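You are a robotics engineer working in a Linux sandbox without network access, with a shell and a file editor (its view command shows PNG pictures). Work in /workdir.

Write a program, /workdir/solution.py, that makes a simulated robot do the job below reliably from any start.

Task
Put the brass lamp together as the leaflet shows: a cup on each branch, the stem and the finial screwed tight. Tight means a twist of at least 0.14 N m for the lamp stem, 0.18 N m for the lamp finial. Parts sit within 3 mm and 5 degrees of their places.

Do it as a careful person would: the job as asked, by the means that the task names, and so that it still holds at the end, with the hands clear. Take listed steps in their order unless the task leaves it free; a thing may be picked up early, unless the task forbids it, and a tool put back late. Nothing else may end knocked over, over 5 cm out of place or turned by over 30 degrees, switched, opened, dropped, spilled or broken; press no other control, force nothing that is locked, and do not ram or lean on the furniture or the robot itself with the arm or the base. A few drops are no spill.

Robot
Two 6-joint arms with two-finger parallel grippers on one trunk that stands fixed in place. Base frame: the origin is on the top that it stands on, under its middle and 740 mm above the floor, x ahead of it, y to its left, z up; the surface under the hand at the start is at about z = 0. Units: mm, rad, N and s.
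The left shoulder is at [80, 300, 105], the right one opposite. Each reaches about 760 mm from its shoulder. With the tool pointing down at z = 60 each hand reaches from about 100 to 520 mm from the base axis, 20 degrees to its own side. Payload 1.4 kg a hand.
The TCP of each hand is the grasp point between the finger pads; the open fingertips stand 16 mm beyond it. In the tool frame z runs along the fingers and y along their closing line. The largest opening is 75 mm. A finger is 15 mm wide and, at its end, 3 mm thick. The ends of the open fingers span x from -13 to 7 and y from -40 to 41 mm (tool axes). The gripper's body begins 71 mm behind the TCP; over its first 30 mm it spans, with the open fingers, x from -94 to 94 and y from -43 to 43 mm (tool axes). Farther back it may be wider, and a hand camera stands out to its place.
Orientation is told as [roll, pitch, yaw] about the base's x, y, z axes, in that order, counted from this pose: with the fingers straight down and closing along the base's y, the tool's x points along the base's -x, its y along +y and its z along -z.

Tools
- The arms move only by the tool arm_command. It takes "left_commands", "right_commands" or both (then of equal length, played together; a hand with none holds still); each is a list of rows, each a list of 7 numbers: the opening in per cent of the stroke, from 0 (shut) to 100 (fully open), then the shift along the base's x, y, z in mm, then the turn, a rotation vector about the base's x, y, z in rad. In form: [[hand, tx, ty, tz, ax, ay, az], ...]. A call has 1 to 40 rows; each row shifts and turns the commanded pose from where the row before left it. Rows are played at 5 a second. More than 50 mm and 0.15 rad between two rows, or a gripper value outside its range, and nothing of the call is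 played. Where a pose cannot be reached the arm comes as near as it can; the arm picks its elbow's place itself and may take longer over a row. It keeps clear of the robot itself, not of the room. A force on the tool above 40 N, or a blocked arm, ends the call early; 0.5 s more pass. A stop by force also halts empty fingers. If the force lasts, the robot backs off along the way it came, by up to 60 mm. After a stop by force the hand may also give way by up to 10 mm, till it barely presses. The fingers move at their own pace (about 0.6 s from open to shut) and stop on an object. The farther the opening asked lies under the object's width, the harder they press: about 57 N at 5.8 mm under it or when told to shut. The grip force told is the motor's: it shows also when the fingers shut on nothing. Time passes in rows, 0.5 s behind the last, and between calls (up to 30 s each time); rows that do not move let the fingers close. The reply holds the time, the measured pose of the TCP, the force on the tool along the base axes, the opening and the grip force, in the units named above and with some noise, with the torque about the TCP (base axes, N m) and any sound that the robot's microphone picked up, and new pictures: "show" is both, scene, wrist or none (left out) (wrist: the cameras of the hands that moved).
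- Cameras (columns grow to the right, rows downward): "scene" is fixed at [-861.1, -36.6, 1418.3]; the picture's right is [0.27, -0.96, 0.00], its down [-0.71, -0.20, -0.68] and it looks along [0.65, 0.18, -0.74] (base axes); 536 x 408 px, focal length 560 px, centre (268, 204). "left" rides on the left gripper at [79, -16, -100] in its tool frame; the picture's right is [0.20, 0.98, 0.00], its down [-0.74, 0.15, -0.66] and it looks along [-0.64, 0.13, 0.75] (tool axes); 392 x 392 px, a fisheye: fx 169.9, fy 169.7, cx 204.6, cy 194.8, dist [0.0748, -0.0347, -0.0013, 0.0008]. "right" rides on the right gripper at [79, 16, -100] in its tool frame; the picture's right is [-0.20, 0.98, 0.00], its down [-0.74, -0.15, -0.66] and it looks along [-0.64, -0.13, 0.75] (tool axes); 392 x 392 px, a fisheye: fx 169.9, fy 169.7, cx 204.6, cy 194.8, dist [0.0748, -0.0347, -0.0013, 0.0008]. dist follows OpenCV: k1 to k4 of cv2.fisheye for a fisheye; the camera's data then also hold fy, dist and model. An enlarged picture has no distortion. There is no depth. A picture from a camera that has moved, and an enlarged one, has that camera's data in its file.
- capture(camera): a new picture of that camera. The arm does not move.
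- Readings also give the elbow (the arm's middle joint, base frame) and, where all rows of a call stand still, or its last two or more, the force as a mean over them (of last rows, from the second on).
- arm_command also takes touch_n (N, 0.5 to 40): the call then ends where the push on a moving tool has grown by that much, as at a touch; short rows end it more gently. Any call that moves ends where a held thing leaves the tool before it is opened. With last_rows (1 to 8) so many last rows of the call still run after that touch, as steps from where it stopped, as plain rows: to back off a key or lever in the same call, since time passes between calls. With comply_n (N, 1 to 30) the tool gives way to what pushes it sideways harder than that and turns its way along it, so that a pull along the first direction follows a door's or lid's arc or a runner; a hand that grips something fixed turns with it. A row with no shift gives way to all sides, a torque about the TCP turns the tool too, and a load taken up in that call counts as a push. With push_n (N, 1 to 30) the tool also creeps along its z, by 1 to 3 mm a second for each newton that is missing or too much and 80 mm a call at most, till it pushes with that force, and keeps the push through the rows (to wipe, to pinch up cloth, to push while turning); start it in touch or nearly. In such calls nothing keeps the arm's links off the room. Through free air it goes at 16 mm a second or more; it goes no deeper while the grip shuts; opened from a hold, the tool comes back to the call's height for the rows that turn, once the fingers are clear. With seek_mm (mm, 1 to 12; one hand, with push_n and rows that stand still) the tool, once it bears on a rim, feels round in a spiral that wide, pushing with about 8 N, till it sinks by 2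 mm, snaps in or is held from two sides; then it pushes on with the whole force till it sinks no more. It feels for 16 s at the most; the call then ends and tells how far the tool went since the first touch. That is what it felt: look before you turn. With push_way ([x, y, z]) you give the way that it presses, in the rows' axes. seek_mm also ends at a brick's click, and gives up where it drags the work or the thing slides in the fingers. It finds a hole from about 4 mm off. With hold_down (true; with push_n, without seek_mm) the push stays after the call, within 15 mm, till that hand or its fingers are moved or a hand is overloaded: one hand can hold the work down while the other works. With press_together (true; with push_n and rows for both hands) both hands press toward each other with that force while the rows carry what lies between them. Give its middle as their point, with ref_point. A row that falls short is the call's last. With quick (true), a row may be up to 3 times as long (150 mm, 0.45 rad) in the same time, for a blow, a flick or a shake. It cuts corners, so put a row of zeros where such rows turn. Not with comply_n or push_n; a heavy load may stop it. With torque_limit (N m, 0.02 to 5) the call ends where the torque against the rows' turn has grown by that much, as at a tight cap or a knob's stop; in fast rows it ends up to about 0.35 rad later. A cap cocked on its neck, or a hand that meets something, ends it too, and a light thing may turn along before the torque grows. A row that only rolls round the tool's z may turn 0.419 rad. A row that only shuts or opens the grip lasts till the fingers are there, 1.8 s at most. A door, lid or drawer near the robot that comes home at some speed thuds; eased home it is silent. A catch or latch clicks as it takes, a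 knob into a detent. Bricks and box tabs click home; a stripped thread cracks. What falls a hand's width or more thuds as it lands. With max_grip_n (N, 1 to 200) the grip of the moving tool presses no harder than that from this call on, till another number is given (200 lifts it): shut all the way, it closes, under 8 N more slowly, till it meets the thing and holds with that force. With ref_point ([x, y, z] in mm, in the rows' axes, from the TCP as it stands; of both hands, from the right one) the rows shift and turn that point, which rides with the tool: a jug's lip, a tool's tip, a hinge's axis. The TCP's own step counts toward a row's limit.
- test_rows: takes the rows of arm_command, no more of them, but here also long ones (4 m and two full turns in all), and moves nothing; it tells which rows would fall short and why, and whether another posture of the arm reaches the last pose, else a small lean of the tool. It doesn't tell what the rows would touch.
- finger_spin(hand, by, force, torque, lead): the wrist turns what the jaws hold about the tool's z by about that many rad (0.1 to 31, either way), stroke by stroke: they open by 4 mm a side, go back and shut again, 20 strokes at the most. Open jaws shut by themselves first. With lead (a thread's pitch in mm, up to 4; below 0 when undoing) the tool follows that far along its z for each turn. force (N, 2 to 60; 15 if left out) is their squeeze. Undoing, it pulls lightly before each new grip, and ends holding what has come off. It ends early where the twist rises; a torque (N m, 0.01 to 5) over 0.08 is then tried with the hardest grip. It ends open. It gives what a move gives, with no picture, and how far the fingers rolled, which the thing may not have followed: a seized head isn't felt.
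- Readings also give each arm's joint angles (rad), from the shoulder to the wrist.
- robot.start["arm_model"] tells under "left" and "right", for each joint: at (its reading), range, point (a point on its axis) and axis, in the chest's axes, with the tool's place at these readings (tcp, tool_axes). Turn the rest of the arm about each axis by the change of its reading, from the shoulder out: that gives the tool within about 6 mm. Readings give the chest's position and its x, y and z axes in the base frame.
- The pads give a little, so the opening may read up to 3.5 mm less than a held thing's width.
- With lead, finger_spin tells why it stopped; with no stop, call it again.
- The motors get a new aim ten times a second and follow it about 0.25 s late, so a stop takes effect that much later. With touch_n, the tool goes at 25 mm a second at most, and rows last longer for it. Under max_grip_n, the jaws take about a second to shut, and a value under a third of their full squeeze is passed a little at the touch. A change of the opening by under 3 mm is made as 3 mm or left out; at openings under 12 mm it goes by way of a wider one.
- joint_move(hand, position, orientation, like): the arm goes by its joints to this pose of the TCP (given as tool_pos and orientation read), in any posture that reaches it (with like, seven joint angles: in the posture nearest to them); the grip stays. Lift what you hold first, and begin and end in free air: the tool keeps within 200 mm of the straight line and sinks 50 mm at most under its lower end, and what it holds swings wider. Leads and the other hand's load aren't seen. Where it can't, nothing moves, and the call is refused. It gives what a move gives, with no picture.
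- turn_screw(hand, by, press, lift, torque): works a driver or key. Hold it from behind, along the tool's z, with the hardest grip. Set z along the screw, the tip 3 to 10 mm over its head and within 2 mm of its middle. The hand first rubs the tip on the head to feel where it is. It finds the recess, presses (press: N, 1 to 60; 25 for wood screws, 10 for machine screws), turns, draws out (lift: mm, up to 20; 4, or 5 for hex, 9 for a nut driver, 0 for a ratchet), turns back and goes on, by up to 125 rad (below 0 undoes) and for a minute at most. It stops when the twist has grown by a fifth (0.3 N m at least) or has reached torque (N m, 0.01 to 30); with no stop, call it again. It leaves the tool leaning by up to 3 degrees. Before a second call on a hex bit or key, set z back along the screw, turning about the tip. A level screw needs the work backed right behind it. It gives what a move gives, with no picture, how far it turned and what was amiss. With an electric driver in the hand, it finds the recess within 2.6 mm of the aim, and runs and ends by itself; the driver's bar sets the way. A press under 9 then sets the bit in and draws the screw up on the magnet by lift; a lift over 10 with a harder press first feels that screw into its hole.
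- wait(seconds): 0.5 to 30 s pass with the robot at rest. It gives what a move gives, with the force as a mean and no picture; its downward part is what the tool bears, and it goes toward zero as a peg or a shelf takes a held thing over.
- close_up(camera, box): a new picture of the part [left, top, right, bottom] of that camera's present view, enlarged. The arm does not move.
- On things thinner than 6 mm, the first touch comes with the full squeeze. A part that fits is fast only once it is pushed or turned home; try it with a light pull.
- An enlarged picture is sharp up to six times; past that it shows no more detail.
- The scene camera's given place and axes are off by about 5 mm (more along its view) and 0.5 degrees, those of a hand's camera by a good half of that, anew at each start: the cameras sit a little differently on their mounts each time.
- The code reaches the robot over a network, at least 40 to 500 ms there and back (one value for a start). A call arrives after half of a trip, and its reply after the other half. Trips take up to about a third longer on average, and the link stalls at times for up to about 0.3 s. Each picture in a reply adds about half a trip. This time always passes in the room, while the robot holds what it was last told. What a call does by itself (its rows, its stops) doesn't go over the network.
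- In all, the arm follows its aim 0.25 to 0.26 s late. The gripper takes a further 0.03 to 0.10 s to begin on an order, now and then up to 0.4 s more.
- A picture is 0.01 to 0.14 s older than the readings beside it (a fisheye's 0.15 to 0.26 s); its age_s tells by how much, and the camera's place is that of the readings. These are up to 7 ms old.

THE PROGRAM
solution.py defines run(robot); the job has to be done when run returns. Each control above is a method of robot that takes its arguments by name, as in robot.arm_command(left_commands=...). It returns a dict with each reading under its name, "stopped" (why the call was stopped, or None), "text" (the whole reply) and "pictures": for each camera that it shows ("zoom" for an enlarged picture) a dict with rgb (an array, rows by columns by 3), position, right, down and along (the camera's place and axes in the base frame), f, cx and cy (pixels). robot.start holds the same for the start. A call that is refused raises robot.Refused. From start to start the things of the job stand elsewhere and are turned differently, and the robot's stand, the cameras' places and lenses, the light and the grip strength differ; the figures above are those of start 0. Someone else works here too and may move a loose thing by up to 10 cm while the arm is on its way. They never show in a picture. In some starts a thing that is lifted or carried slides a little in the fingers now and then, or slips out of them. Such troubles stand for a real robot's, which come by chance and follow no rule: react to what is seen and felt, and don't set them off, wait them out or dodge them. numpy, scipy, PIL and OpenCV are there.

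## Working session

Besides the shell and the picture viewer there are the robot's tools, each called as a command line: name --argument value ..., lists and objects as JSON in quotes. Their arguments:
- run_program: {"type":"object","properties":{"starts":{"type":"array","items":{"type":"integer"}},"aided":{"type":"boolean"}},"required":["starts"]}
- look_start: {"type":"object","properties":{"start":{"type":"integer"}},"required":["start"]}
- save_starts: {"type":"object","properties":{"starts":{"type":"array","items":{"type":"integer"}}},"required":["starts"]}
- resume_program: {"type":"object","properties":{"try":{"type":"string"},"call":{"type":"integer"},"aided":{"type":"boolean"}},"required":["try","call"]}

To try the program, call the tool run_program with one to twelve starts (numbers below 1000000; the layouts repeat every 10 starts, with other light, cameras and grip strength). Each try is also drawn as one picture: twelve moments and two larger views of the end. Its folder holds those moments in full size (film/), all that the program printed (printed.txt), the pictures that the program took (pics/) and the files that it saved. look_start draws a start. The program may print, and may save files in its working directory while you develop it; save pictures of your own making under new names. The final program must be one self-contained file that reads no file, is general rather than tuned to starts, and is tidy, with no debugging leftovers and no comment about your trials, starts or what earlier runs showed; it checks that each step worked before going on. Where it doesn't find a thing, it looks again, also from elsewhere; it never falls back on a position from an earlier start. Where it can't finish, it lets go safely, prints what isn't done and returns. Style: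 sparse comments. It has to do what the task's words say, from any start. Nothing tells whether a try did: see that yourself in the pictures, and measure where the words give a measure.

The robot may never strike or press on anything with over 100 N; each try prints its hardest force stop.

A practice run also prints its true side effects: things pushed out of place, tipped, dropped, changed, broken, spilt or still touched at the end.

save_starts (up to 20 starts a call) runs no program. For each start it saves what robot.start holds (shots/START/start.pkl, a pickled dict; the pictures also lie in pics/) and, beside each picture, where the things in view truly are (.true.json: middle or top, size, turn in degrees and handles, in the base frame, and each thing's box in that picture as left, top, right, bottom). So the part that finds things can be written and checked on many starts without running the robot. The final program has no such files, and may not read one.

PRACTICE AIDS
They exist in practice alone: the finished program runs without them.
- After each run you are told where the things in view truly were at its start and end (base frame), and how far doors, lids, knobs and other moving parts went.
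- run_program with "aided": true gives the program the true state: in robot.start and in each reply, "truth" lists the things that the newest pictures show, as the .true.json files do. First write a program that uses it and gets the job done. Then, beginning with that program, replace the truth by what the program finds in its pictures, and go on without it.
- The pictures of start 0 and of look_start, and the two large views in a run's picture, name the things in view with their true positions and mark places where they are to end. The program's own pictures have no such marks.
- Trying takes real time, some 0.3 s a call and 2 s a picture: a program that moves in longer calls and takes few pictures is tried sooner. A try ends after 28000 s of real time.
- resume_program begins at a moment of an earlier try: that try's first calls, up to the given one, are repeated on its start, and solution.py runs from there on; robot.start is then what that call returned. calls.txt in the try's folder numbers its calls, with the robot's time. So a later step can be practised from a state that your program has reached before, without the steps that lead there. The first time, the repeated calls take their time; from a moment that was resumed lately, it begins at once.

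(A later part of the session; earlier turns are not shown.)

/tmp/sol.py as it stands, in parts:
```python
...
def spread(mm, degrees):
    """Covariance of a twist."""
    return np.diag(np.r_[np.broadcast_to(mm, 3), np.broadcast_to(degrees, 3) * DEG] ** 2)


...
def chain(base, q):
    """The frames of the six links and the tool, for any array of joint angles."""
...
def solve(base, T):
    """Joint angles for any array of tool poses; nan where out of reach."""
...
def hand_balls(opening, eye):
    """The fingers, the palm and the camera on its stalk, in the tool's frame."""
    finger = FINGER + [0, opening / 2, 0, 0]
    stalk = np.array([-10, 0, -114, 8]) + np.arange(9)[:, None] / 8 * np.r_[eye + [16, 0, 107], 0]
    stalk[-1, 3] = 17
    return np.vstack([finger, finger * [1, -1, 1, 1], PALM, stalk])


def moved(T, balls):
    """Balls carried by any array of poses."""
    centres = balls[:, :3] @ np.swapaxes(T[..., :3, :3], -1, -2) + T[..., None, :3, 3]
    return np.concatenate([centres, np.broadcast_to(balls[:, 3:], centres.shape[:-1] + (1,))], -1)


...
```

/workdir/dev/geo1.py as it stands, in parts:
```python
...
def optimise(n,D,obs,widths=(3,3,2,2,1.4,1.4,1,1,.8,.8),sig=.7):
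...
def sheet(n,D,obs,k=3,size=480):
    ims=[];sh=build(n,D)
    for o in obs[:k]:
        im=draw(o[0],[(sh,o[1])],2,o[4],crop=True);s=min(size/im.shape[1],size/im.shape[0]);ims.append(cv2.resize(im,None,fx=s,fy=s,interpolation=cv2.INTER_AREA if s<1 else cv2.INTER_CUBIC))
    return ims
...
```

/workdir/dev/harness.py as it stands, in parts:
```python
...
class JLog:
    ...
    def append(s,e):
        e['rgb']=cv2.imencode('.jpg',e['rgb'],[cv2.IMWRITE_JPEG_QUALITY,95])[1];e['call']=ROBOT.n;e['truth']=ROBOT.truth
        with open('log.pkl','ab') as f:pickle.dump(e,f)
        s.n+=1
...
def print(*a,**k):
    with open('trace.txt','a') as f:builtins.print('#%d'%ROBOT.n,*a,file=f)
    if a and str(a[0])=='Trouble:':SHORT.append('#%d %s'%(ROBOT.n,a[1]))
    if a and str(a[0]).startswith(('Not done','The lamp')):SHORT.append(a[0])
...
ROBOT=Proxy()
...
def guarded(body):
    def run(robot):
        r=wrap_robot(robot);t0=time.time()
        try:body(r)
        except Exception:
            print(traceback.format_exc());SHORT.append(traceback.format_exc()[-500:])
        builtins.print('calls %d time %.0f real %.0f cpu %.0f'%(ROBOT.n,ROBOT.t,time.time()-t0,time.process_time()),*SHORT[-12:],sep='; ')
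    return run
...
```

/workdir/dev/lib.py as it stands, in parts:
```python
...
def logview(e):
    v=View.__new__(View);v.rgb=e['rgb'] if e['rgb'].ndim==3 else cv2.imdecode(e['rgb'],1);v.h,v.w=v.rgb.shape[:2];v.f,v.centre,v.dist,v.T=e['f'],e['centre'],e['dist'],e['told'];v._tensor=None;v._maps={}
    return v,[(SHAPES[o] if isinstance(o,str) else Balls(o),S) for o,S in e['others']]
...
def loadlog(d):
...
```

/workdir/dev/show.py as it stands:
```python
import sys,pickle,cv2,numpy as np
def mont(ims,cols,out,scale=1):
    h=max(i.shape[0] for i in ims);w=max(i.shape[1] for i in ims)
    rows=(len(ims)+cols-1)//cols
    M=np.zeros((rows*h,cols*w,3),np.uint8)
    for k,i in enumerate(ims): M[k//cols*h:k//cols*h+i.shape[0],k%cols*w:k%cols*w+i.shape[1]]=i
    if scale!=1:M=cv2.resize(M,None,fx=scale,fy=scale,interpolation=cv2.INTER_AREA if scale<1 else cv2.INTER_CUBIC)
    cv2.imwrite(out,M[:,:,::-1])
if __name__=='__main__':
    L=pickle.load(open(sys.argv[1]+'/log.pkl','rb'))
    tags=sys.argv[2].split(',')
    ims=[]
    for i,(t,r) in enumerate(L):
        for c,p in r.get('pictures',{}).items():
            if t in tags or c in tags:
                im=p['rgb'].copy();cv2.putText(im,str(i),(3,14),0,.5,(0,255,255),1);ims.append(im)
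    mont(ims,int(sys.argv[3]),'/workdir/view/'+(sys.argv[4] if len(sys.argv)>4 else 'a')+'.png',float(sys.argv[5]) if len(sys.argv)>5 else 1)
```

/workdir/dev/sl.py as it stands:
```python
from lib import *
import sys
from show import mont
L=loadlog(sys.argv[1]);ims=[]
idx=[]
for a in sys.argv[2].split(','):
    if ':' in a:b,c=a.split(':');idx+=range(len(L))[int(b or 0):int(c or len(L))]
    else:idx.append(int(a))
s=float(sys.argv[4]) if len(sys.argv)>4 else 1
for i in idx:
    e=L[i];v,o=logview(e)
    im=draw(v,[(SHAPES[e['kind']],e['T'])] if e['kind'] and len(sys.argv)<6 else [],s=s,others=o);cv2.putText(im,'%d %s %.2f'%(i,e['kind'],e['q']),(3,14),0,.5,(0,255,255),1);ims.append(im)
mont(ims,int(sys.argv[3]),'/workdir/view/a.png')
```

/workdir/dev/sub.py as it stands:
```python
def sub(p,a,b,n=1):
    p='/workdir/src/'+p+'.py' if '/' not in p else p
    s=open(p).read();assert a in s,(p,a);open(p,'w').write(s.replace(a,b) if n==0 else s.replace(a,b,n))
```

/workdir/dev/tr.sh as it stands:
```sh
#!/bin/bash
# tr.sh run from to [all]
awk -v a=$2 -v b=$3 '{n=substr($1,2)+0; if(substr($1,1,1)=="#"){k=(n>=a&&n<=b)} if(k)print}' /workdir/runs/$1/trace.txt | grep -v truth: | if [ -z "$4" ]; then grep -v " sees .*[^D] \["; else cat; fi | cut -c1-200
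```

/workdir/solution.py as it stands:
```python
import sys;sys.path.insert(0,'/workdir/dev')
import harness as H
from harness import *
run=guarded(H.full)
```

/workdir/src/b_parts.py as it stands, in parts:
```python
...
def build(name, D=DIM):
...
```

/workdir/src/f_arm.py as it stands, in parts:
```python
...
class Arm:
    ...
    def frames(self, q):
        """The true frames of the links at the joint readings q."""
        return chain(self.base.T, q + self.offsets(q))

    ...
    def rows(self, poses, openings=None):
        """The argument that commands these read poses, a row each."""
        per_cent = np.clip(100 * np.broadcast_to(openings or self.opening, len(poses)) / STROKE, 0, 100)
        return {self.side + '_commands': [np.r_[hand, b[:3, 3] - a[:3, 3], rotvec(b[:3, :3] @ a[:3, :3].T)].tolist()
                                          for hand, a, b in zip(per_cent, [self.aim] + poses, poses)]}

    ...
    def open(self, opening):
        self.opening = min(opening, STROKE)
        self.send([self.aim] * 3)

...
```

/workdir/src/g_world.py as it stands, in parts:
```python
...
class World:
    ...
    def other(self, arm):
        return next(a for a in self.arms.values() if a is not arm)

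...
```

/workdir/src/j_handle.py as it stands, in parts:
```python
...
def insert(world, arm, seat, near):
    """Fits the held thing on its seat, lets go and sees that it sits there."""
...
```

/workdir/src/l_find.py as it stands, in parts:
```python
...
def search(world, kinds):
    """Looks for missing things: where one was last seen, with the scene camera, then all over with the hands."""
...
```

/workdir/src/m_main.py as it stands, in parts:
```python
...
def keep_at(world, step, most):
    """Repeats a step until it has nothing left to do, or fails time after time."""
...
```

View /workdir/view/a.png

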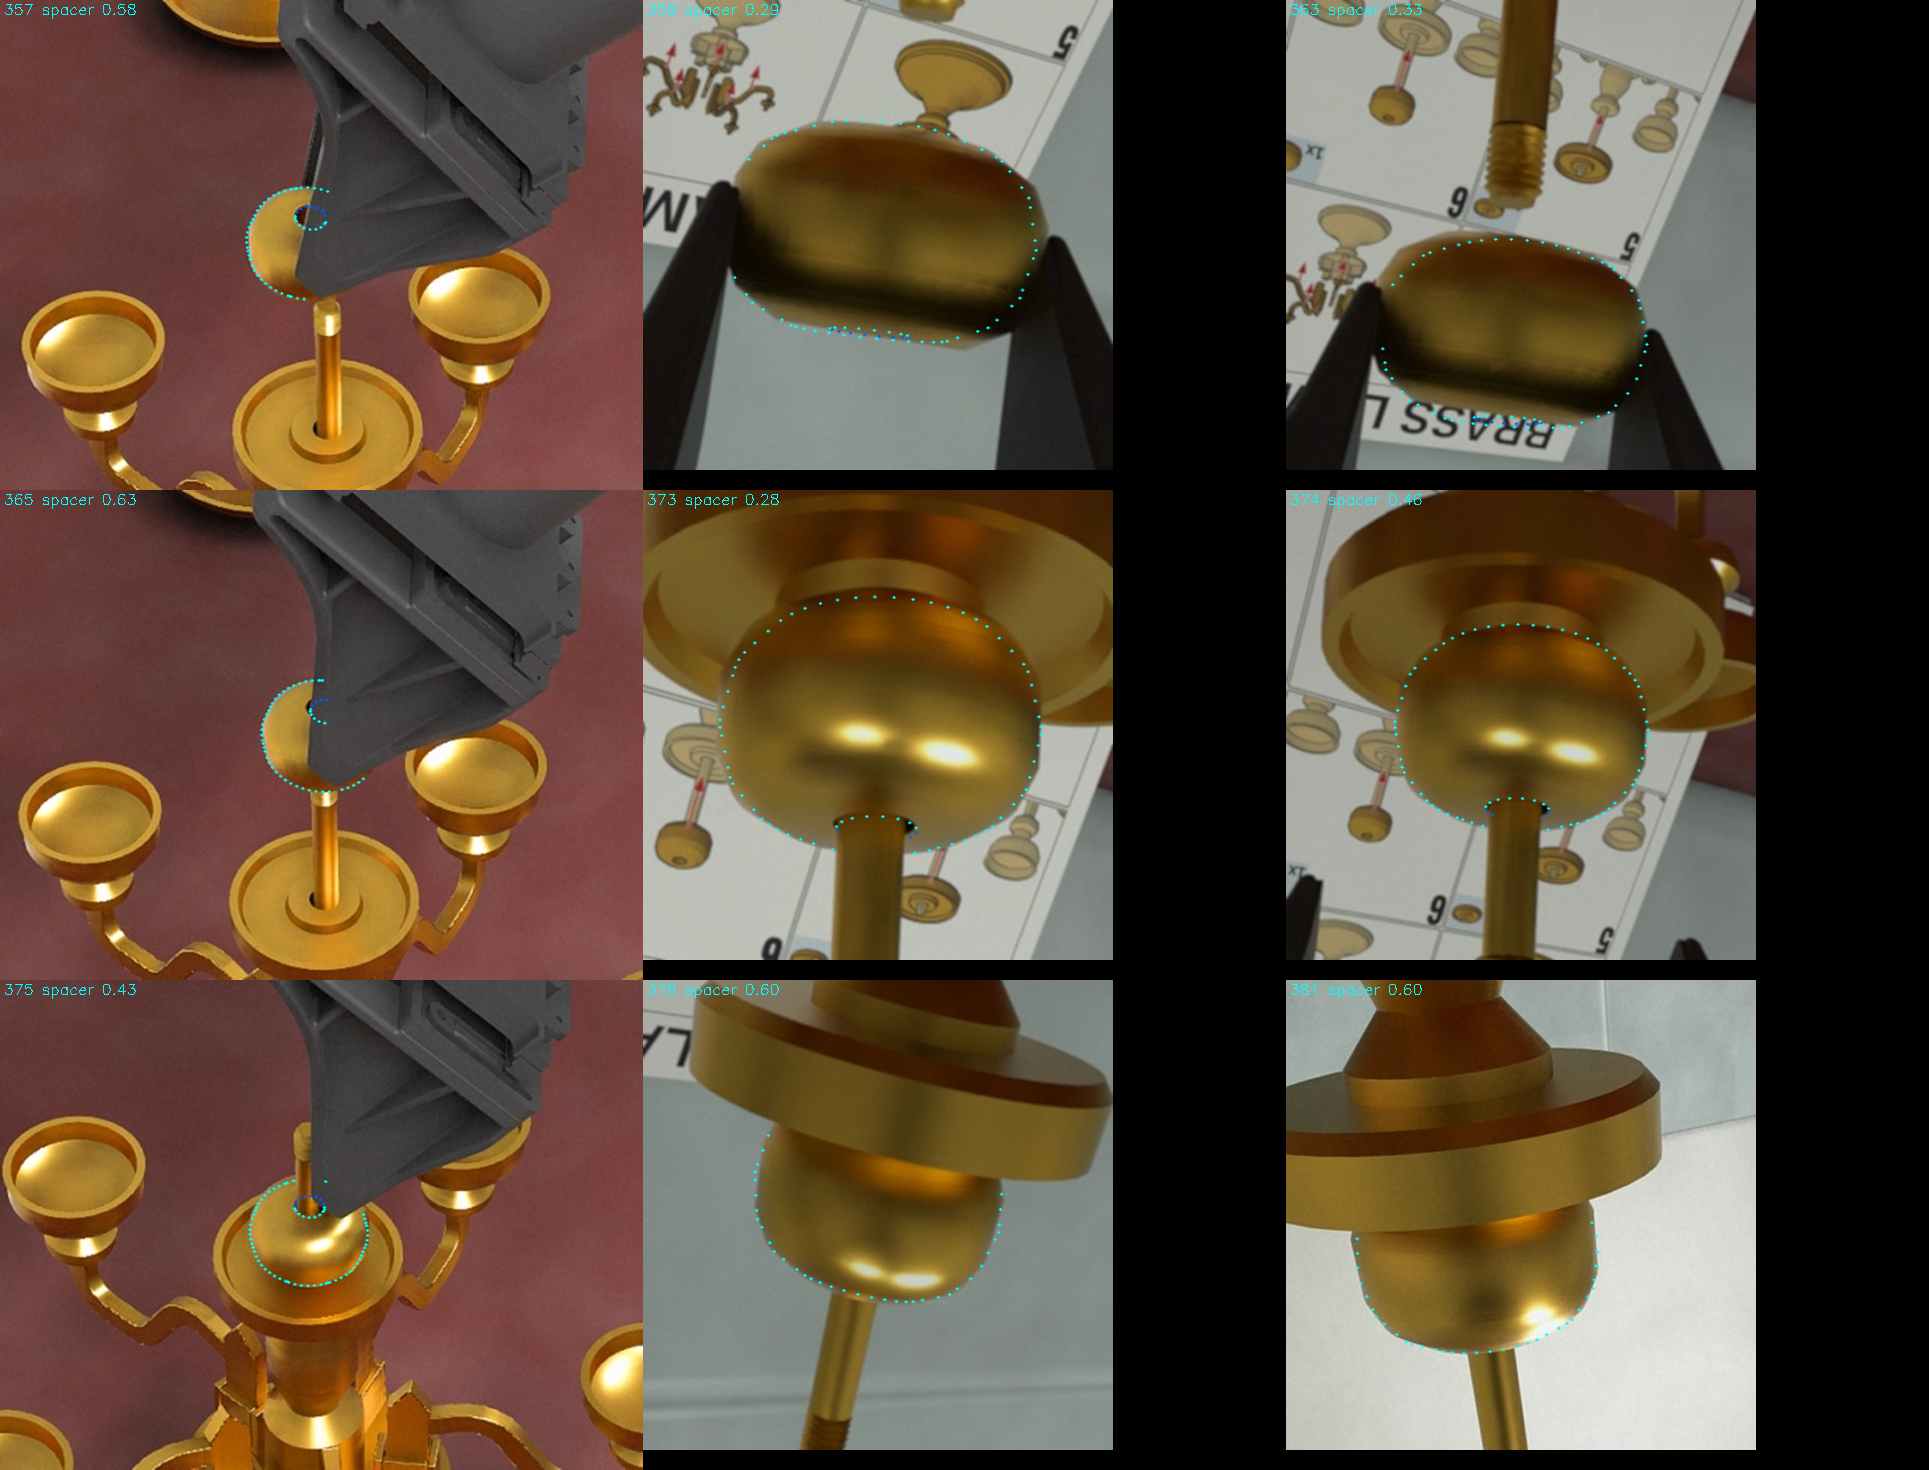

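```bash
cd /workdir/dev; export OMP_NUM_THREADS=1; cat lib.py; cat geo1.py; python sl.py ../runs/028_start42 358,381 2 2.2 x
```

```text
import glob as _g
for _f in sorted(_g.glob('/workdir/src/[a-z]_*.py')):
    exec(compile(open(_f).read(),_f,'exec'))
np.set_printoptions(precision=2,suppress=True,linewidth=200)
def draw(view,items,s=2,others=(),crop=False):
    im=cv2.resize(view.rgb,None,fx=s,fy=s,interpolation=cv2.INTER_CUBIC);U=[]
    for shape,T,*col in items:
        p,m,c,_=visible_edges(view,shape,T,others)
        if not len(p):continue
        u=(view.project(apply(T,p))+.5)*s-.5;U.append(u)
        for (x,y),k in zip(u,c): cv2.circle(im,(int(x*16),int(y*16)),14,col[0] if col else (0,255,255) if k else (0,90,255),-1,cv2.LINE_AA,4)
    if crop and U:
        U=np.vstack(U);a=np.maximum(U.min(0).astype(int)-15,0);b=U.max(0).astype(int)+15;im=im[a[1]:b[1],a[0]:b[0]].copy()
    return im
NAMES={'foot':'lamp foot','branch':'lamp branch','cup':'oil cup','dish':'drip dish','spacer':'ball spacer','bowl':'oil bowl','stem':'lamp stem','finial':'lamp finial'}
def true_poses(n,t):
    y=t['yaw']*DEG;tl=t['tilt']*DEG;c=np.array(t['centre']);sh=SHAPES[n]
    if n in('stem','finial'): Rs=[rz(y+k*np.pi/2)@ry(tl) for k in range(4)]
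    elif n=='branch' and t['tilt']>60: Rs=[rz(y+a)@rx(s*np.pi/2) for s in(1,-1) for a in (0,np.pi)]
    elif n=='branch': Rs=[rz(y)@ry(tl)]
    elif n=='foot': Rs=[rz(y+k*12*DEG) for k in range(6)]
    else: Rs=[rz(y)]
    return [pose(R,c-R@sh.middle) for R in Rs]
import time,pickle
LOG=[];VERB=[1]
def trace(what,*a):
    if what=='study':
        w,arm,view,thing,prior,f=a
        d=untwist(inv(prior)@f.T)
        if VERB[0] or not f.good or f.surprise>4:print(' [%d] %s sees %s q%.2f n%d s%.1f'%(len(LOG),arm.side if arm else 'scene',thing.kind,f.quality,f.count,f.surprise),'' if f.good else 'BAD',d[:3].round(1),(d[3:]/DEG).round(1))
        cam=(arm or w).camera
        LOG.append(dict(rgb=view.rgb,f=view.f,centre=view.centre,dist=view.dist,kind=thing.kind,prior=prior,T=f.T,q=f.quality,cam=cam.T,told=view.T,info=f.info,side=arm.side if arm else 'scene',
            others=[(next(k for k,s in SHAPES.items() if s is o) if isinstance(o,Shape) else o.balls,S) for o,S in w.blockers(cam,thing)]))
    elif what=='identify':
        w,arm,view,fits=a
        if VERB[0] or not fits or fits[0][0]<.75:print(' [%d] identify'%len(LOG),*(apply((arm or w).camera.T@fits[0][1].T,SHAPES[fits[0][3]].middle).round() if fits else []),*['%s%d%s %.2f(q%.2f s%.2f)'%(f[3],f[4],'p'*f[6],f[0],f[1].quality,f[2]) for f in fits[:3]])
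        f=fits[0] if fits else None
        LOG.append(dict(rgb=view.rgb,f=view.f,centre=view.centre,dist=view.dist,kind=f and f[3],T=f and f[1].T,q=f[0] if f else 0,cam=(arm or w).camera.T,told=view.T,side=arm.side if arm else 'scene',others=[]))
    else: print(what,*a)
def logview(e):
    v=View.__new__(View);v.rgb=e['rgb'] if e['rgb'].ndim==3 else cv2.imdecode(e['rgb'],1);v.h,v.w=v.rgb.shape[:2];v.f,v.centre,v.dist,v.T=e['f'],e['centre'],e['dist'],e['told'];v._tensor=None;v._maps={}
    return v,[(SHAPES[o] if isinstance(o,str) else Balls(o),S) for o,S in e['others']]
def savelog():pickle.dump(LOG,open('log.pkl','wb'))
def truth_pose(kind,t):
    T=true_poses(kind,t)
    if kind=='finial':return T[3]
    return T[0]
def aided_world(robot,truth=None):
    w=World(robot);K={v:k for k,v in NAMES.items()}
    for t in truth or robot.start['truth']:
        if t['name'] in K:
            k=K[t['name']];w.things.append(Thing(w.belief,k,truth_pose(k,t),spread((3,3,.3),(.3,.3,3 if k in('foot','branch') else .1)) if k not in('stem','finial') else spread(2,2)))
    find_leaflet(w);find_table(w)
    return w

class Proxy:
    def __init__(s):s.r=None;s.n=0
    def __reduce__(s):return 'ROBOT'
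    def __getattr__(s,k):
        v=getattr(s.r,k)
        if k in('start','Refused'):return v
        def f(**kw):
            r=v(**kw);s.n+=1;return r
        return f
ROBOT=Proxy()
def wrap_robot(r,n=0):ROBOT.r=r;ROBOT.n=n;return ROBOT
def checkpoint(o):
    pickle.dump(o,open('ck%d.pkl'%ROBOT.n,'wb'));print('checkpoint',ROBOT.n)
def restore(r,run,n):
    wrap_robot(r,n);return pickle.load(open('/workdir/runs/%s/ck%d.pkl'%(run,n),'rb'))
VERB[0]=0
def loadlog(d):
    L=[]
    with open(d+'/log.pkl','rb') as f:
        while 1:
            try:e=pickle.load(f)
            except EOFError:break
            if isinstance(e,list):return e
            L.append(e)
    return L
from lib import *
import copy,pickle,sys
KEYS={'foot':['foot','socket'],'branch':['tab','lower','upper','thick','peg','pegx']}
def params(n,D):
    P=[]
    for key in KEYS.get(n,[n]):
        A=np.array(D[key],float)
        if A.ndim==1: P+=[[(key,(i,),1)] for i in range(len(A))];continue
        if key=='tab':
            P+=[[(key,(0,0),-1),(key,(1,0),1)],[(key,(2,0),1),(key,(3,0),1),(key,(5,0),-1),(key,(6,0),-1),('lower',(0,0),1),('upper',(0,0),1)],[(key,(2,1),1),(key,(6,1),1)],[(key,(3,1),1),(key,(5,1),1)],[(key,(4,1),1)]];continue
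        closed=np.allclose(A[0],A[-1])
        for c in(0,1):
            i=0;G=[]
            while i<len(A):
                j=i
                while j+1<len(A) and abs(A[j+1,c]-A[i,c])<1e-6:j+=1
                if A[i,c]!=0 and not(key in('lower','upper') and (c==0 and i==0 or c==1 and j==len(A)-1)):G.append([(key,(k,c),1) for k in range(i,j+1)])
                i=j+1
            if closed and c==0: G[0]+=G.pop()
            P+=G
    return P
def change(D,P,d):
    D={k:np.array(v,float) for k,v in D.items()}
    for g,x in zip(P,d):
        for key,i,s in g:D[key][i]+=s*x
    return D
def optimise(n,D,obs,widths=(3,3,2,2,1.4,1.4,1,1,.8,.8),sig=.7):
    P=params(n,D);K=len(P)
    for width in widths:
        sh=build(n,D);var=[]
        for k in range(K):
            for e in(1e-3,-1e-3):
                d=np.zeros(K);d[k]=e;s2=build(n,change(D,P,d))
                if len(s2.candidates(np.ones(3)*500)[0])==len(sh.candidates(np.ones(3)*500)[0]):break
            else: s2=sh
            var.append((s2,e))
        H=np.eye(K)/sig**2;g=np.zeros(K);Q=[];keep=[];seen=np.zeros(K)
        for o in obs:
            v,T,prior,cov,others=o
            f=refine(v,sh,T,prior,cov,others,(width,));T=o[1]=f.T;Q.append(f.quality)
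            p,m,c,idx=visible_edges(v,sh,T,others)
            if len(p)<12:continue
            u,nn,J=linearise(v,T,p,m);gain=norm(J[:,:3]);eye=inv(T)[:3,3]
            S=np.array([((s2.candidates(eye)[0][idx]-p)*m).sum(1)/e*gain for s2,e in var]).T
            S=np.clip(S,-3*gain[:,None],3*gain[:,None])
            off,st=v.peaks(u,nn,int(3*width+2));w=st*np.exp(-.5*(off/width)**2);tot=w.sum(1)
            wt=tot/(tot+.25)/(3*width**2);r=(w*off).sum(1)/(tot+1e-9)
            A=J.T@(J*wt[:,None])+np.linalg.inv(cov);B=J.T@(S*wt[:,None]);Ai=np.linalg.inv(A)
            gp=J.T@(wt*r)-np.linalg.inv(cov)@untwist(inv(prior)@T)
            H+=S.T@(S*wt[:,None])-B.T@Ai@B;g+=S.T@(wt*r)-B.T@Ai@gp
        d=np.clip(np.linalg.solve(H,g),-1,1);D=change(D,P,d)
    print(n,'q',np.round(np.mean(Q),2),'last step',np.abs(d).max().round(2))
    for key in KEYS.get(n,[n]):print('    %s=%s,'%(key,str([tuple(x) if isinstance(x,list) else x for x in D[key].round(2).tolist()])))
    return D
def sheet(n,D,obs,k=3,size=480):
    ims=[];sh=build(n,D)
    for o in obs[:k]:
        im=draw(o[0],[(sh,o[1])],2,o[4],crop=True);s=min(size/im.shape[1],size/im.shape[0]);ims.append(cv2.resize(im,None,fx=s,fy=s,interpolation=cv2.INTER_AREA if s<1 else cv2.INTER_CUBIC))
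    return ims
def scene_obs(n):
    G=pickle.load(open('/workdir/dev/geo0.pkl','rb'))[n];qm=np.median([e[3] for e in G])
    G=sorted([e for e in G if e[3]>.85*qm],key=lambda e:e[2][2,3])[:25]
    return [[View(z),T,T.copy(),spread(4,.6),()] for st,z,T,q,k in G]
def hand_cov(T,mm=6,deg=3):
    A=adjoint(inv(T));return A@spread(mm,deg)@A.T
if __name__=='__main__':
    from show import mont
    from data import zooms
    D=DIM;ims=[]
    for n in sys.argv[1:]:
        obs=scene_obs(n)
        if n=='foot':
            L=pickle.load(open('/workdir/runs/004_start8/log.pkl','rb'))
            for t,r in L:
                if t=='hfoot':
                    v=View(r['pictures']['zoom']);T=inv(v.T)@pose(rz(137*DEG),(344,216,0));f=fit(v,SHAPES[n],T,hand_cov(T));print(f.quality,untwist(T@inv(f.T))*[1,1,1,57,57,57])
                    obs.insert(0,[v,f.T,f.T.copy(),hand_cov(T),()])
        D=optimise(n,D,obs);ims+=sheet(n,D,obs,2,470)
    mont(ims,4,'/workdir/view/a.png')
```

View /workdir/view/a.png

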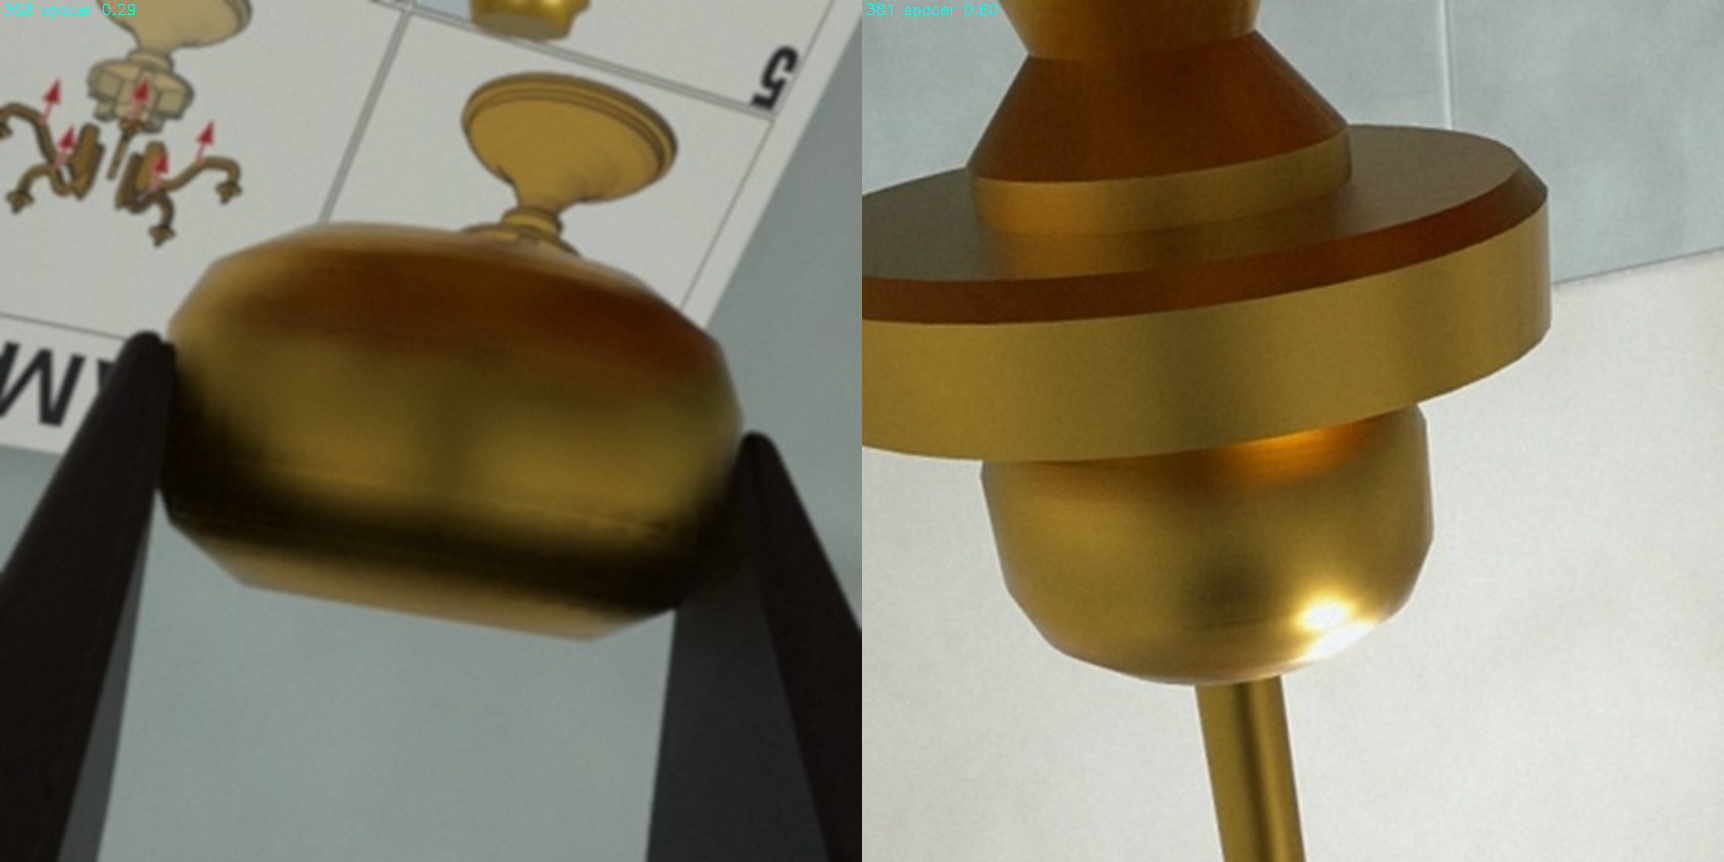

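```bash
cd /workdir/dev; export OMP_NUM_THREADS=1; cat > geo2.py <<'EOF'
from geo1 import *
from show import mont
import glob
RUNS=sorted(glob.glob('/workdir/runs/028_start*'))
E={}
for r in RUNS:
    for e in loadlog(r):
        if 'prior' in e:E.setdefault(e['kind'],[]).append(e)
for k,L in E.items():
    print(k,*['%s n%d q%.2f bad%.2f'%(s,len(q),np.median(q),np.mean(q<.42)) for s in('hand','scene') if len(q:=np.array([e['q'] for e in L if (e['side']=='scene')==(s=='scene') and e['q']>0]))])
D=dict(DIM);D['spacer']=[(4.5,0),(11,0),(16,3.3),(18,8),(18,14),(16,18.7),(11,22),(4.5,22),(4.5,0)]
rng=np.random.default_rng(0);ims=[]
for k in sys.argv[1:]:
    L=[e for e in E[k] if e['q']>(.2 if k=='spacer' else .42)];H=[e for e in L if e['side']!='scene'];S=[e for e in L if e['side']=='scene']
    L=[H[i] for i in rng.permutation(len(H))[:45]]+[S[i] for i in rng.permutation(len(S))[:20]];obs=[]
    for e in L:
        v,o=logview(e);sh=build(k,D);cov=spread(1.5,3) if e['side']!='scene' else spread(3,3)
        f=fit(v,sh,e['T'],cov,o);obs.append([v,f.T,e['T'].copy(),cov,o])
    D=optimise(k,D,obs,(2,2,1.4,1.4,1,1,.8,.8));ims+=sheet(k,D,obs,4,400)
mont(ims,4,'/workdir/view/a.png')
EOF
timeout 580 python geo2.py spacer dish bowl finial stem cup
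```

```text
branch hand n463 q0.70 bad0.02 scene n213 q0.71 bad0.10
finial hand n232 q0.67 bad0.02 scene n85 q0.52 bad0.24
spacer hand n374 q0.43 bad0.45 scene n186 q0.53 bad0.21
rack scene n7 q0.52 bad0.00
dish hand n57 q0.72 bad0.00 scene n20 q0.69 bad0.00
stem hand n276 q0.69 bad0.01 scene n214 q0.66 bad0.00
cup hand n301 q0.69 bad0.02 scene n122 q0.69 bad0.05
bowl hand n54 q0.61 bad0.00 scene n20 q0.66 bad0.00
can scene n1 q0.67 bad0.00
foot hand n219 q0.66 bad0.00 scene n269 q0.65 bad0.13
spacer q 0.57 last step 0.02
    spacer=[(4.42, 0.0), (11.03, 0.0), (15.8, 2.98), (17.63, 6.92), (17.63, 14.56), (15.67, 18.5), (10.97, 21.5), (4.42, 21.5), (4.42, 0.0)],
dish q 0.7 last step 0.03
    dish=[(4.5, 0.0), (22.0, 0.0), (29.13, 1.38), (29.25, 9.58), (26.65, 9.58), (25.16, 6.55), (12.07, 6.55), (11.11, 9.62), (4.5, 9.62), (4.5, 0.0)],
bowl q 0.64 last step 0.15
    bowl=[(4.4, 0.0), (19.44, 0.0), (37.97, 4.2), (47.9, 13.05), (47.9, 16.14), (45.33, 16.14), (39.67, 11.51), (33.0, 7.0), (10.96, 4.33), (10.96, 22.1), (4.4, 22.1), (4.4, 0.0)],
finial q 0.7 last step 0.03
    finial=[(0.0, 12.89), (4.28, 12.89), (4.28, 1.26), (5.54, 0.0), (12.87, 0.0), (12.87, 13.97), (8.08, 17.68), (6.87, 21.96), (12.38, 29.98), (10.86, 37.89), (0.92, 57.79), (0.0, 57.79)],
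stem q 0.7 last step 0.03
    stem=[(0.0, 14.0), (4.27, 14.0), (4.27, 1.24), (5.52, 0.0), (16.0, 0.0), (16.0, 12.08), (8.84, 19.21), (14.48, 34.35), (14.48, 52.45), (7.67, 66.63), (13.87, 72.57), (13.87, 75.58), (3.63, 75.58), (3.63, 138.01), (2.9, 139.5), (0.0, 139.5)],
cup q 0.72 last step 0.03
    cup=[(0.0, 13.68), (4.08, 13.68), (4.08, 0.0), (11.91, 0.0), (11.91, 2.93), (7.9, 6.94), (7.95, 11.22), (18.75, 17.84), (21.69, 22.66), (22.84, 31.84), (22.84, 31.83), (20.23, 31.83), (20.23, 24.14), (13.0, 20.0), (0.0, 18.0)],
```

```bash
cd /workdir/dev; export OMP_NUM_THREADS=1; PYTHONPATH=. python - <<'EOF'
from sub import sub
sub('b_parts',"spacer=[(4.45, 0), (9, 0), (13.5, 2), (16.5, 5.5), (17.8, 11), (16.5, 16.5), (13.5, 20), (9, 22), (4.45, 22), (4.45, 0)],",
"spacer=[(4.5, 0), (11, 0), (16, 3.08), (17.95, 7), (17.95, 15), (16, 18.92), (11, 22), (4.5, 22), (4.5, 0)],")
sub('b_parts',"""(7.9, 7), (7.8, 10.1), (18.4, 17.6), (21.6, 22.5), (22.75, 28),
         (22.75, 31.9), (20.15, 31.9), (20.15, 23.9), (13, 20), (0, 18)],""","""(7.9, 7), (7.9, 11.1), (18.7, 17.8), (21.7, 22.7), (22.85, 31.9),
         (20.2, 31.9), (20.2, 24.1), (13, 20), (0, 18)],""")
sub('b_parts',"(20, 0), (39, 5), (47.9, 13.2), (47.9, 16.1), (45.35, 16.1), (41, 10.5), (33, 7), (11, 4), (11, 22.1),","(19.6, 0), (38, 4.2), (47.9, 13.1), (47.9, 16.1), (45.35, 16.1), (40, 11.4), (33, 7), (11, 4.2), (11, 22.1),")
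sub('b_parts',"(3.5, 75.7), (3.5, 137.5), (2.7, 138.8), (0, 138.8)]","(3.6, 75.7), (3.6, 137.8), (2.8, 139.2), (0, 139.2)]")
sub('b_parts',"(12.2, 30), (10.6, 38), (.5, 58), (0, 58)]","(12.4, 30), (10.9, 38), (.9, 58), (0, 58)]")
sub('i_grasps',"spacer=[((0, 0, 11), EY, 35.6, 2, 4), ((11, 0, 11), EZ, 22, 2, -3)]","spacer=[((0, 0, 11), EY, 35.8, 3, 4), ((8, 0, 11), EZ, 22, 2, -3)]")
EOF
./tr.sh 028_start40 440 566; sed -n '470,475p;527,531p' ../runs/028_start40/calls.txt | cut -c1-400
```

```text
#440 gripped 45.5 43.3 56.5
#442 in hand [-0.03 -0.25  1.36 -0.25  0.2   0.  ] 43.3 [ 0.1 -0.4 -0.6]
#459 lined up [ 0.78 14.37  0.  ]
#460 lowered 8.1 0 [0.95 6.02 0.01] [ 0.26 -0.34  0.92] [0.04 0.01 0.  ]
#461 lowered 4.1 0 [1.18 1.82 0.01] [ 0.23 -0.56  0.35] [0.03 0.04 0.01]
#462 lowered 0 0 [ 0.83 -0.77  0.  ] [ 0.32 -0.06  3.86] [ 0.07  0.1  -0.02]
#465 placed cup True [0.65 1.3  0.  ]
#467 --- checkpoint 467 t=464 cpu=51
#467 scores [[24.0]]
#467 carry left cup [130. 214.  16.] to [251.  46. 122.] True 23.6 45.5
#468 refused path 0
#472 Trouble: left hand out of reach, approached as far as the arm can
#474 --- checkpoint 474 t=474 cpu=52
#474 scores [[21.0]]
#474 carry right cup [130. 214.  16.] to [251.  46. 122.] True 27.9 45.5
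#475 refused path 0
#507 calibrated right 10 [ 0.01  0.06  0.16  1.06 -0.04 -2.01  0.    0.13  0.03  0.49  0.45  0.  ] [ 3.72  0.33 -1.22] [ 0.21 -0.04 -0.17 -0.31 -1.05  0.01]
#508 --- checkpoint 508 t=528 cpu=56
#508 scores [[28.0]]
#508 carry right cup [129. 214.  16.] to [251.  46. 122.] True 27.9 45.5
#509 refused path 0
#510 refused path 12
#511 refused path 25
#511 Trouble: no free path
#514 --- checkpoint 514 t=534 cpu=58
#514 scores [[27.0]]
#514 carry right cup [129. 214.  16.] to [251.  46. 122.] True 27.2 45.5
#514 Trouble: no free path
#517 --- checkpoint 517 t=544 cpu=64
#517 scores [[27.0]]
#517 carry right cup [129. 214.  16.] to [251.  46. 122.] True 26.9 45.5
#520 refused path 0
#521 refused path 12
#522 refused path 25
#522 Trouble: no free path
#525 --- checkpoint 525 t=552 cpu=66
#525 scores [[26.0]]
#525 carry right cup [129. 214.  16.] to [251.  46. 122.] True 26.4 45.5
#529 Trouble: right hand out of reach, approached as far as the arm can
#531 --- checkpoint 531 t=566 cpu=71
#531 scores [[25.0]]
#531 carry right cup [130. 214.  16.] to [251.  46. 122.] True 25.3 45.5
#532 refused path 0
#533 refused path 12
#534 refused path 25
#534 Trouble: no free path
#536 --- checkpoint 536 t=579 cpu=81
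#536 scores [[24.0]]
#536 carry right cup [130. 214.  16.] to [251.  46. 122.] True 24.0 45.5
#538 Trouble: right hand out of reach, approached as far as the arm can
#540 --- checkpoint 540 t=592 cpu=86
#540 scores [[24.0]]
#540 carry right cup [130. 214.  16.] to [251.  46. 122.] True 23.5 45.5
#541 refused path 0
#542 refused path 12
#543 refused path 25
#543 Trouble: no free path
#545 --- checkpoint 545 t=604 cpu=96
#545 scores [[22.0]]
#545 carry right cup [130. 214.  16.] to [251.  46. 122.] True 21.6 45.5
#549 Trouble: right hand out of reach, approached as far as the arm can
#551 --- checkpoint 551 t=616 cpu=100
#551 scores [[23.0]]
#551 carry left cup [130. 214.  16.] to [250.  46. 122.] True 23.2 45.5
#554 refused path 0
#555 refused path 12
#556 refused path 25
#556 Trouble: no free path
#558 --- checkpoint 558 t=630 cpu=103
#558 scores [[26.0]]
#558 carry right cup [130. 214.  16.] to [250.  46. 122.] True 26.4 45.5
#559 refused path 0
#560 refused path 12
#561 refused path 25
#561 Trouble: no free path
#566 Not done: 1 x cup not fitted, 1 x stem not fitted, 1 x dish not fitted, 1 x spacer not fitted, 1 x bowl not fitted, 1 x finial not fitted.
470 470.8 s arm_command
471 470.9 s close_up
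472 471.9 s arm_command
473 474.0 s wait
474 474.1 s capture
475 475.6 s test_rows
527 563.3 s arm_command
528 563.5 s close_up
529 564.4 s arm_command
530 566.5 s wait
531 566.6 s capture
```

View /workdir/runs/028_start40/film.png

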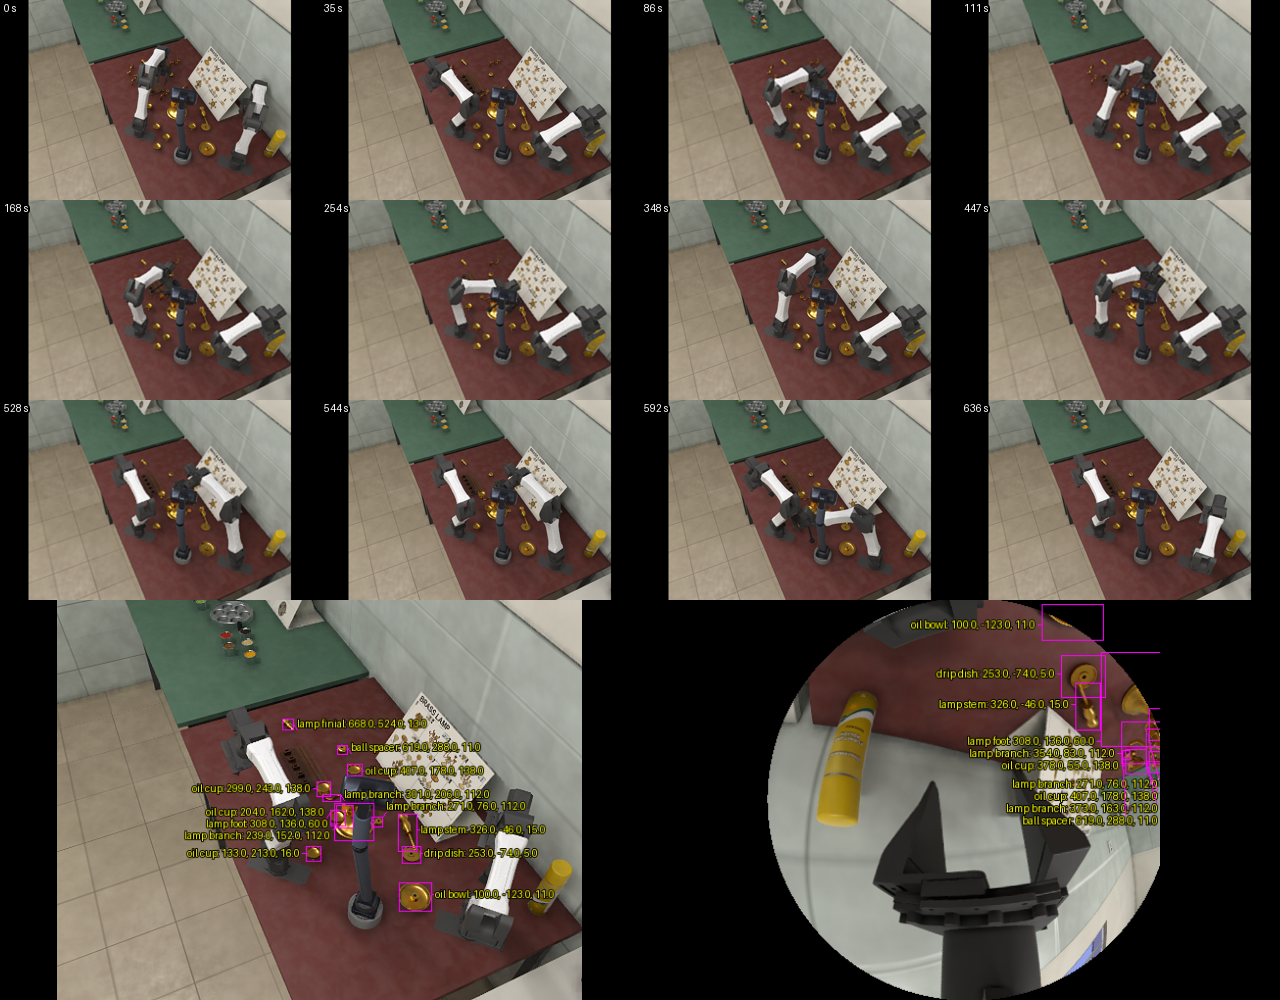

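```bash
cd /workdir/dev; cat selfc.py; cat ../runs/025_start6/solution.py; head -c 1500 ../runs/025_start6/printed.txt; ls ../runs/025_start6 ../runs/025_start7
```

```text
from harness import *
from builtins import print
import re,glob,collections
D=[];why=collections.Counter()
for f in glob.glob('../runs/025*/tests.pkl'):
    out,eye=pickle.load(open(f,'rb'))
    for side,op,path,text,width in out:
        m=re.search(r'\(row (\d+): ([^;]*);',text)
        if not m:why['none']+=1;D.append((side,op,eye,path,40));continue
        k=int(m[1])-1;why[m[2]+(' early' if k<10 else '')]+=1
        if 'body' in m[2] or 'meet' in m[2]:D.append((side,op,eye,path,k))
def pairs(side,op,eye,q):
    F=chain(shift(60,300*SIDES[side],105),q);hb=hand_balls(op,eye);hand=moved(F[6],hb);n=2*len(FINGER)
    G={'finger':hand[:n],'palm':hand[n:n+len(PALM)-7],'body':hand[n+len(PALM)-7:n+len(PALM)],'stalk':hand[-9:-1],'cam':hand[-1:],'l3':moved(F[3],LIMBS[3]),'l2':moved(F[2],LIMBS[2])}
    R={'l0':moved(F[0],LIMBS[0]),'l1':moved(F[1],LIMBS[1]),'l2':moved(F[2],LIMBS[2])[:-2],'mast':MAST}
    return {(a,b):(cdist(A[:,:3],B[:,:3])-A[:,3:]-B[:,3]).min() for a,A in G.items() for b,B in R.items() if (a,b) not in(('l2','l2'),('l3','l2'),('l2','l1'))}
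if __name__=='__main__':
    print(why);S=collections.defaultdict(list)
    for side,op,eye,path,k in D:
        if k<=10 or k==40:continue
        p=pairs(side,75,eye,path[k]);key=min(p,key=p.get);S[key].append(p[key])
    for k,v in S.items():print(k,len(v),np.percentile(v,[0,10,50,90,100]).round())
import sys;sys.path.insert(0,'/workdir/dev')
import harness as H
from harness import *
import re
def body(robot):
    w=World(robot);rng=np.random.default_rng(int(robot.start['left_tool_pos'][0]*10));out=[]
    side='left' if rng.random()<.7 else 'right';a=w.arms[side];o=w.other(a)
    for b in w.arms.values():b.follow([np.r_[b.q[0],FOLDED[0]]])
    o.follow([np.r_[1.2*SIDES[o.side],FOLDED[0]]])
    eye=a.mount[:3,3]
    def own(q,op):
        F=chain(a.told_base,q);hand=moved(F[:,6],hand_balls(op,eye));limbs={k:moved(F[:,k],b) for k,b in LIMBS.items()}
        rest=np.concatenate([limbs[0],limbs[1],limbs[2][:,:-2],np.broadcast_to(MAST,(len(q),)+MAST.shape)],1);hand=np.concatenate([hand[:,:2*len(FINGER):5],hand[:,2*len(FINGER):]],1);hand=hand[:,hand[0,:,3]<30]
        return (norm(hand[:,:,None,:3]-rest[:,None,:,:3])-hand[:,:,None,3]-rest[:,None,:,3]).min((1,2))
    q=rng.uniform([-2.2,-1.3,1.2,-.6,.5,-2],[2.2,1.,3.,1.5,2.6,2],(9000,6));T=chain(a.told_base,q)[:,6]
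    q=q[(T[:,2,3]>5)&(T[:,2,3]<330)&(T[:,2,2]<-.2)&(np.abs(solve(a.told_base,T)-q).max(1)<.01)]
    c=np.concatenate([own(p,50) for p in np.array_split(q,40)]);good,bad=q[(c>55)],q[c<-5]
    print(side,len(q),len(good),len(bad))
    for n in range(350):
        b=bad[rng.integers(len(bad))];g=good[np.argsort(norm(good-b))[rng.integers(6)]];op=rng.choice([10,50,75])
        line=np.linspace(g,b,60);cc=own(line,op);k0=max(np.argmax(cc<48)-1,0);k1=np.argmax(cc<-3) if (cc<-3).any() else 59
        mid=np.r_[g[0],FOLDED[0]]
        path=np.vstack([np.linspace(a.q,mid,4)[1:],np.linspace(mid,line[k0],8)[1:],np.linspace(line[k0],line[k1],31)[1:]])
        P=[a.aim]+list(chain(a.told_base,path)[:,6])
        rows=[[op/.75]+np.r_[B[:3,3]-A[:3,3],rotvec(B[:3,:3]@A[:3,:3].T)].tolist() for A,B in zip(P,P[1:])]
        try:r=robot.test_rows(**{side+'_commands':rows})
        except robot.Refused as e:print(e);continue
        out.append((side,op,path,r['text'],a.width))
    pickle.dump((out,eye),open('tests.pkl','wb'))
run=guarded(body)
calls 353 time 8 real 129 cpu 6
../runs/025_start6:
calls.txt
film
film.png
pics
printed.txt
solution.py
tests.pkl
trace.txt

../runs/025_start7:
calls.txt
film
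film.png
pics
printed.txt
solution.py
tests.pkl
trace.txt
```

```bash
cd /workdir; cat > solution.py <<'EOF'
import sys;sys.path.insert(0,'/workdir/dev')
import harness as H
from harness import *
import re
def allpairs(w,a,q,op):
    F=a.frames(q);F=chain(a.told_base,q);hb=hand_balls(op,a.mount[:3,3]);hand=moved(F[6],hb);n=2*len(FINGER)
    G={'finger':hand[:n],'palm':hand[n:n+len(PALM)-7],'body':hand[n+len(PALM)-7:n+len(PALM)],'stalk':hand[-9:-1],'cam':hand[-1:],'l3':moved(F[3],LIMBS[3]),'l2':moved(F[2],LIMBS[2]),'l1':moved(F[1],LIMBS[1])}
    o=w.other(a);O=chain(o.told_base,o.q)
    R={'l0':moved(F[0],LIMBS[0]),'l1':moved(F[1],LIMBS[1]),'l2':moved(F[2],LIMBS[2])[:-2],'mast':MAST,'o0':moved(O[0],LIMBS[0]),'o1':moved(O[1],LIMBS[1]),'o2':moved(O[2],LIMBS[2]),'oh':moved(O[6],hb)}
    p={(a,b):(cdist(A[:,:3],B[:,:3])-A[:,3:]-B[:,3]).min() for a,A in G.items() for b,B in R.items() if (a,b) not in(('l2','l2'),('l3','l2'),('l2','l1'),('l1','l1'),('l1','l0'),('l1','l2'))}
    return ['%s-%s %.0f'%(*k,p[k]) for k in sorted(p,key=p.get)[:4]]
def accepts(self,poses):
    some=poses[::-1][::1+len(poses)//38][::-1]
    r=self.robot.test_rows(**self.rows(some))
    m=re.search(r'\(row (\d+): ([^;]*);',r['text'])
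    if m:
        k=int(m[1])-1;q=solve(self.told_base,some[k])
        H.print(len(some),r['text'][:900]);H.print(q,some[k][:3,3],allpairs(W,self,q,self.opening))
    return not m
Arm.accepts=accepts
def body(robot):
    global W
    ROBOT.n=508;w=W=pickle.load(open('/workdir/runs/028_start40/ck508.pkl','rb'))
    keep_at(w,next_step,8)
run=guarded(body)
EOF
```

```text
(no output)
```

resume_program --try "028_start40" --call 508 --aided true

```text
start 40: the program ran to its end; ended at 622 s after 43 calls; force stops 0; side effects: none; picture: runs/029_start40/film.png
truly, at the start (base frame, mm): lamp foot middle [308.0, 136.0, 60.0], turned -49.0 degrees; lamp branch middle [548.0, 587.0, 21.0], turned 178.0 degrees; oil cup middle [133.0, 213.0, 16.0], turned 168.0 degrees; lamp branch middle [466.0, 520.0, 21.0], turned 7.0 degrees; oil cup middle [82.0, 129.0, 16.0], turned 149.0 degrees; lamp branch middle [743.0, 301.0, 21.0], turned -32.0 degrees; oil cup middle [1.0, 158.0, 16.0], turned 125.0 degrees; lamp branch middle [493.0, 162.0, 21.0], turned 145.0 degrees; oil cup middle [268.0, 323.0, 16.0], turned 103.0 degrees; lamp branch middle [406.0, 261.0, 21.0], turned -14.0 degrees; oil cup middle [216.0, 4.0, 16.0], turned 156.0 degrees; drip dish middle [253.0, -74.0, 5.0], turned -59.0 degrees; ball spacer middle [619.0, 288.0, 11.0], turned -93.0 degrees; oil bowl middle [100.0, -123.0, 11.0], turned 107.0 degrees; lamp stem middle [326.0, -46.0, 15.0], turned -147.0 degrees; lamp finial middle [668.0, 524.0, 13.0], turned -32.0 degrees
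truly, at the end (base frame, mm): lamp foot middle [308.0, 136.0, 60.0], turned -49.0 degrees; lamp branch middle [301.0, 206.0, 112.0], turned 95.0 degrees; oil cup middle [133.0, 213.0, 16.0], turned 168.0 degrees; lamp branch middle [271.0, 76.0, 112.0], turned -121.0 degrees; oil cup middle [299.0, 243.0, 138.0], turned -163.0 degrees; lamp branch middle [354.0, 83.0, 112.0], turned -49.0 degrees; oil cup middle [204.0, 162.0, 138.0], turned 123.0 degrees; lamp branch middle [239.0, 152.0, 112.0], turned 167.0 degrees; oil cup middle [407.0, 178.0, 138.0], turned 60.0 degrees; lamp branch middle [373.0, 163.0, 112.0], turned 23.0 degrees; drip dish middle [253.0, -74.0, 5.0], turned -59.0 degrees; ball spacer middle [619.0, 288.0, 11.0], turned -93.0 degrees; oil bowl middle [100.0, -123.0, 11.0], turned 107.0 degrees; lamp stem middle [326.0, -46.0, 15.0], turned -147.0 degrees; lamp finial middle [668.0, 524.0, 13.0], turned -32.0 degrees; branch holder middle [488.0, 389.0, 13.0], turned -135.0 degrees
calls 551 time 622 real 102 cpu 62; #512 no free path; #519 right hand out of reach, approached as far as the arm can; #524 no free path; #530 right hand out of reach, approached as far as the arm can; #535 no free path; #540 no free path; #545 no free path; #550 no free path
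```

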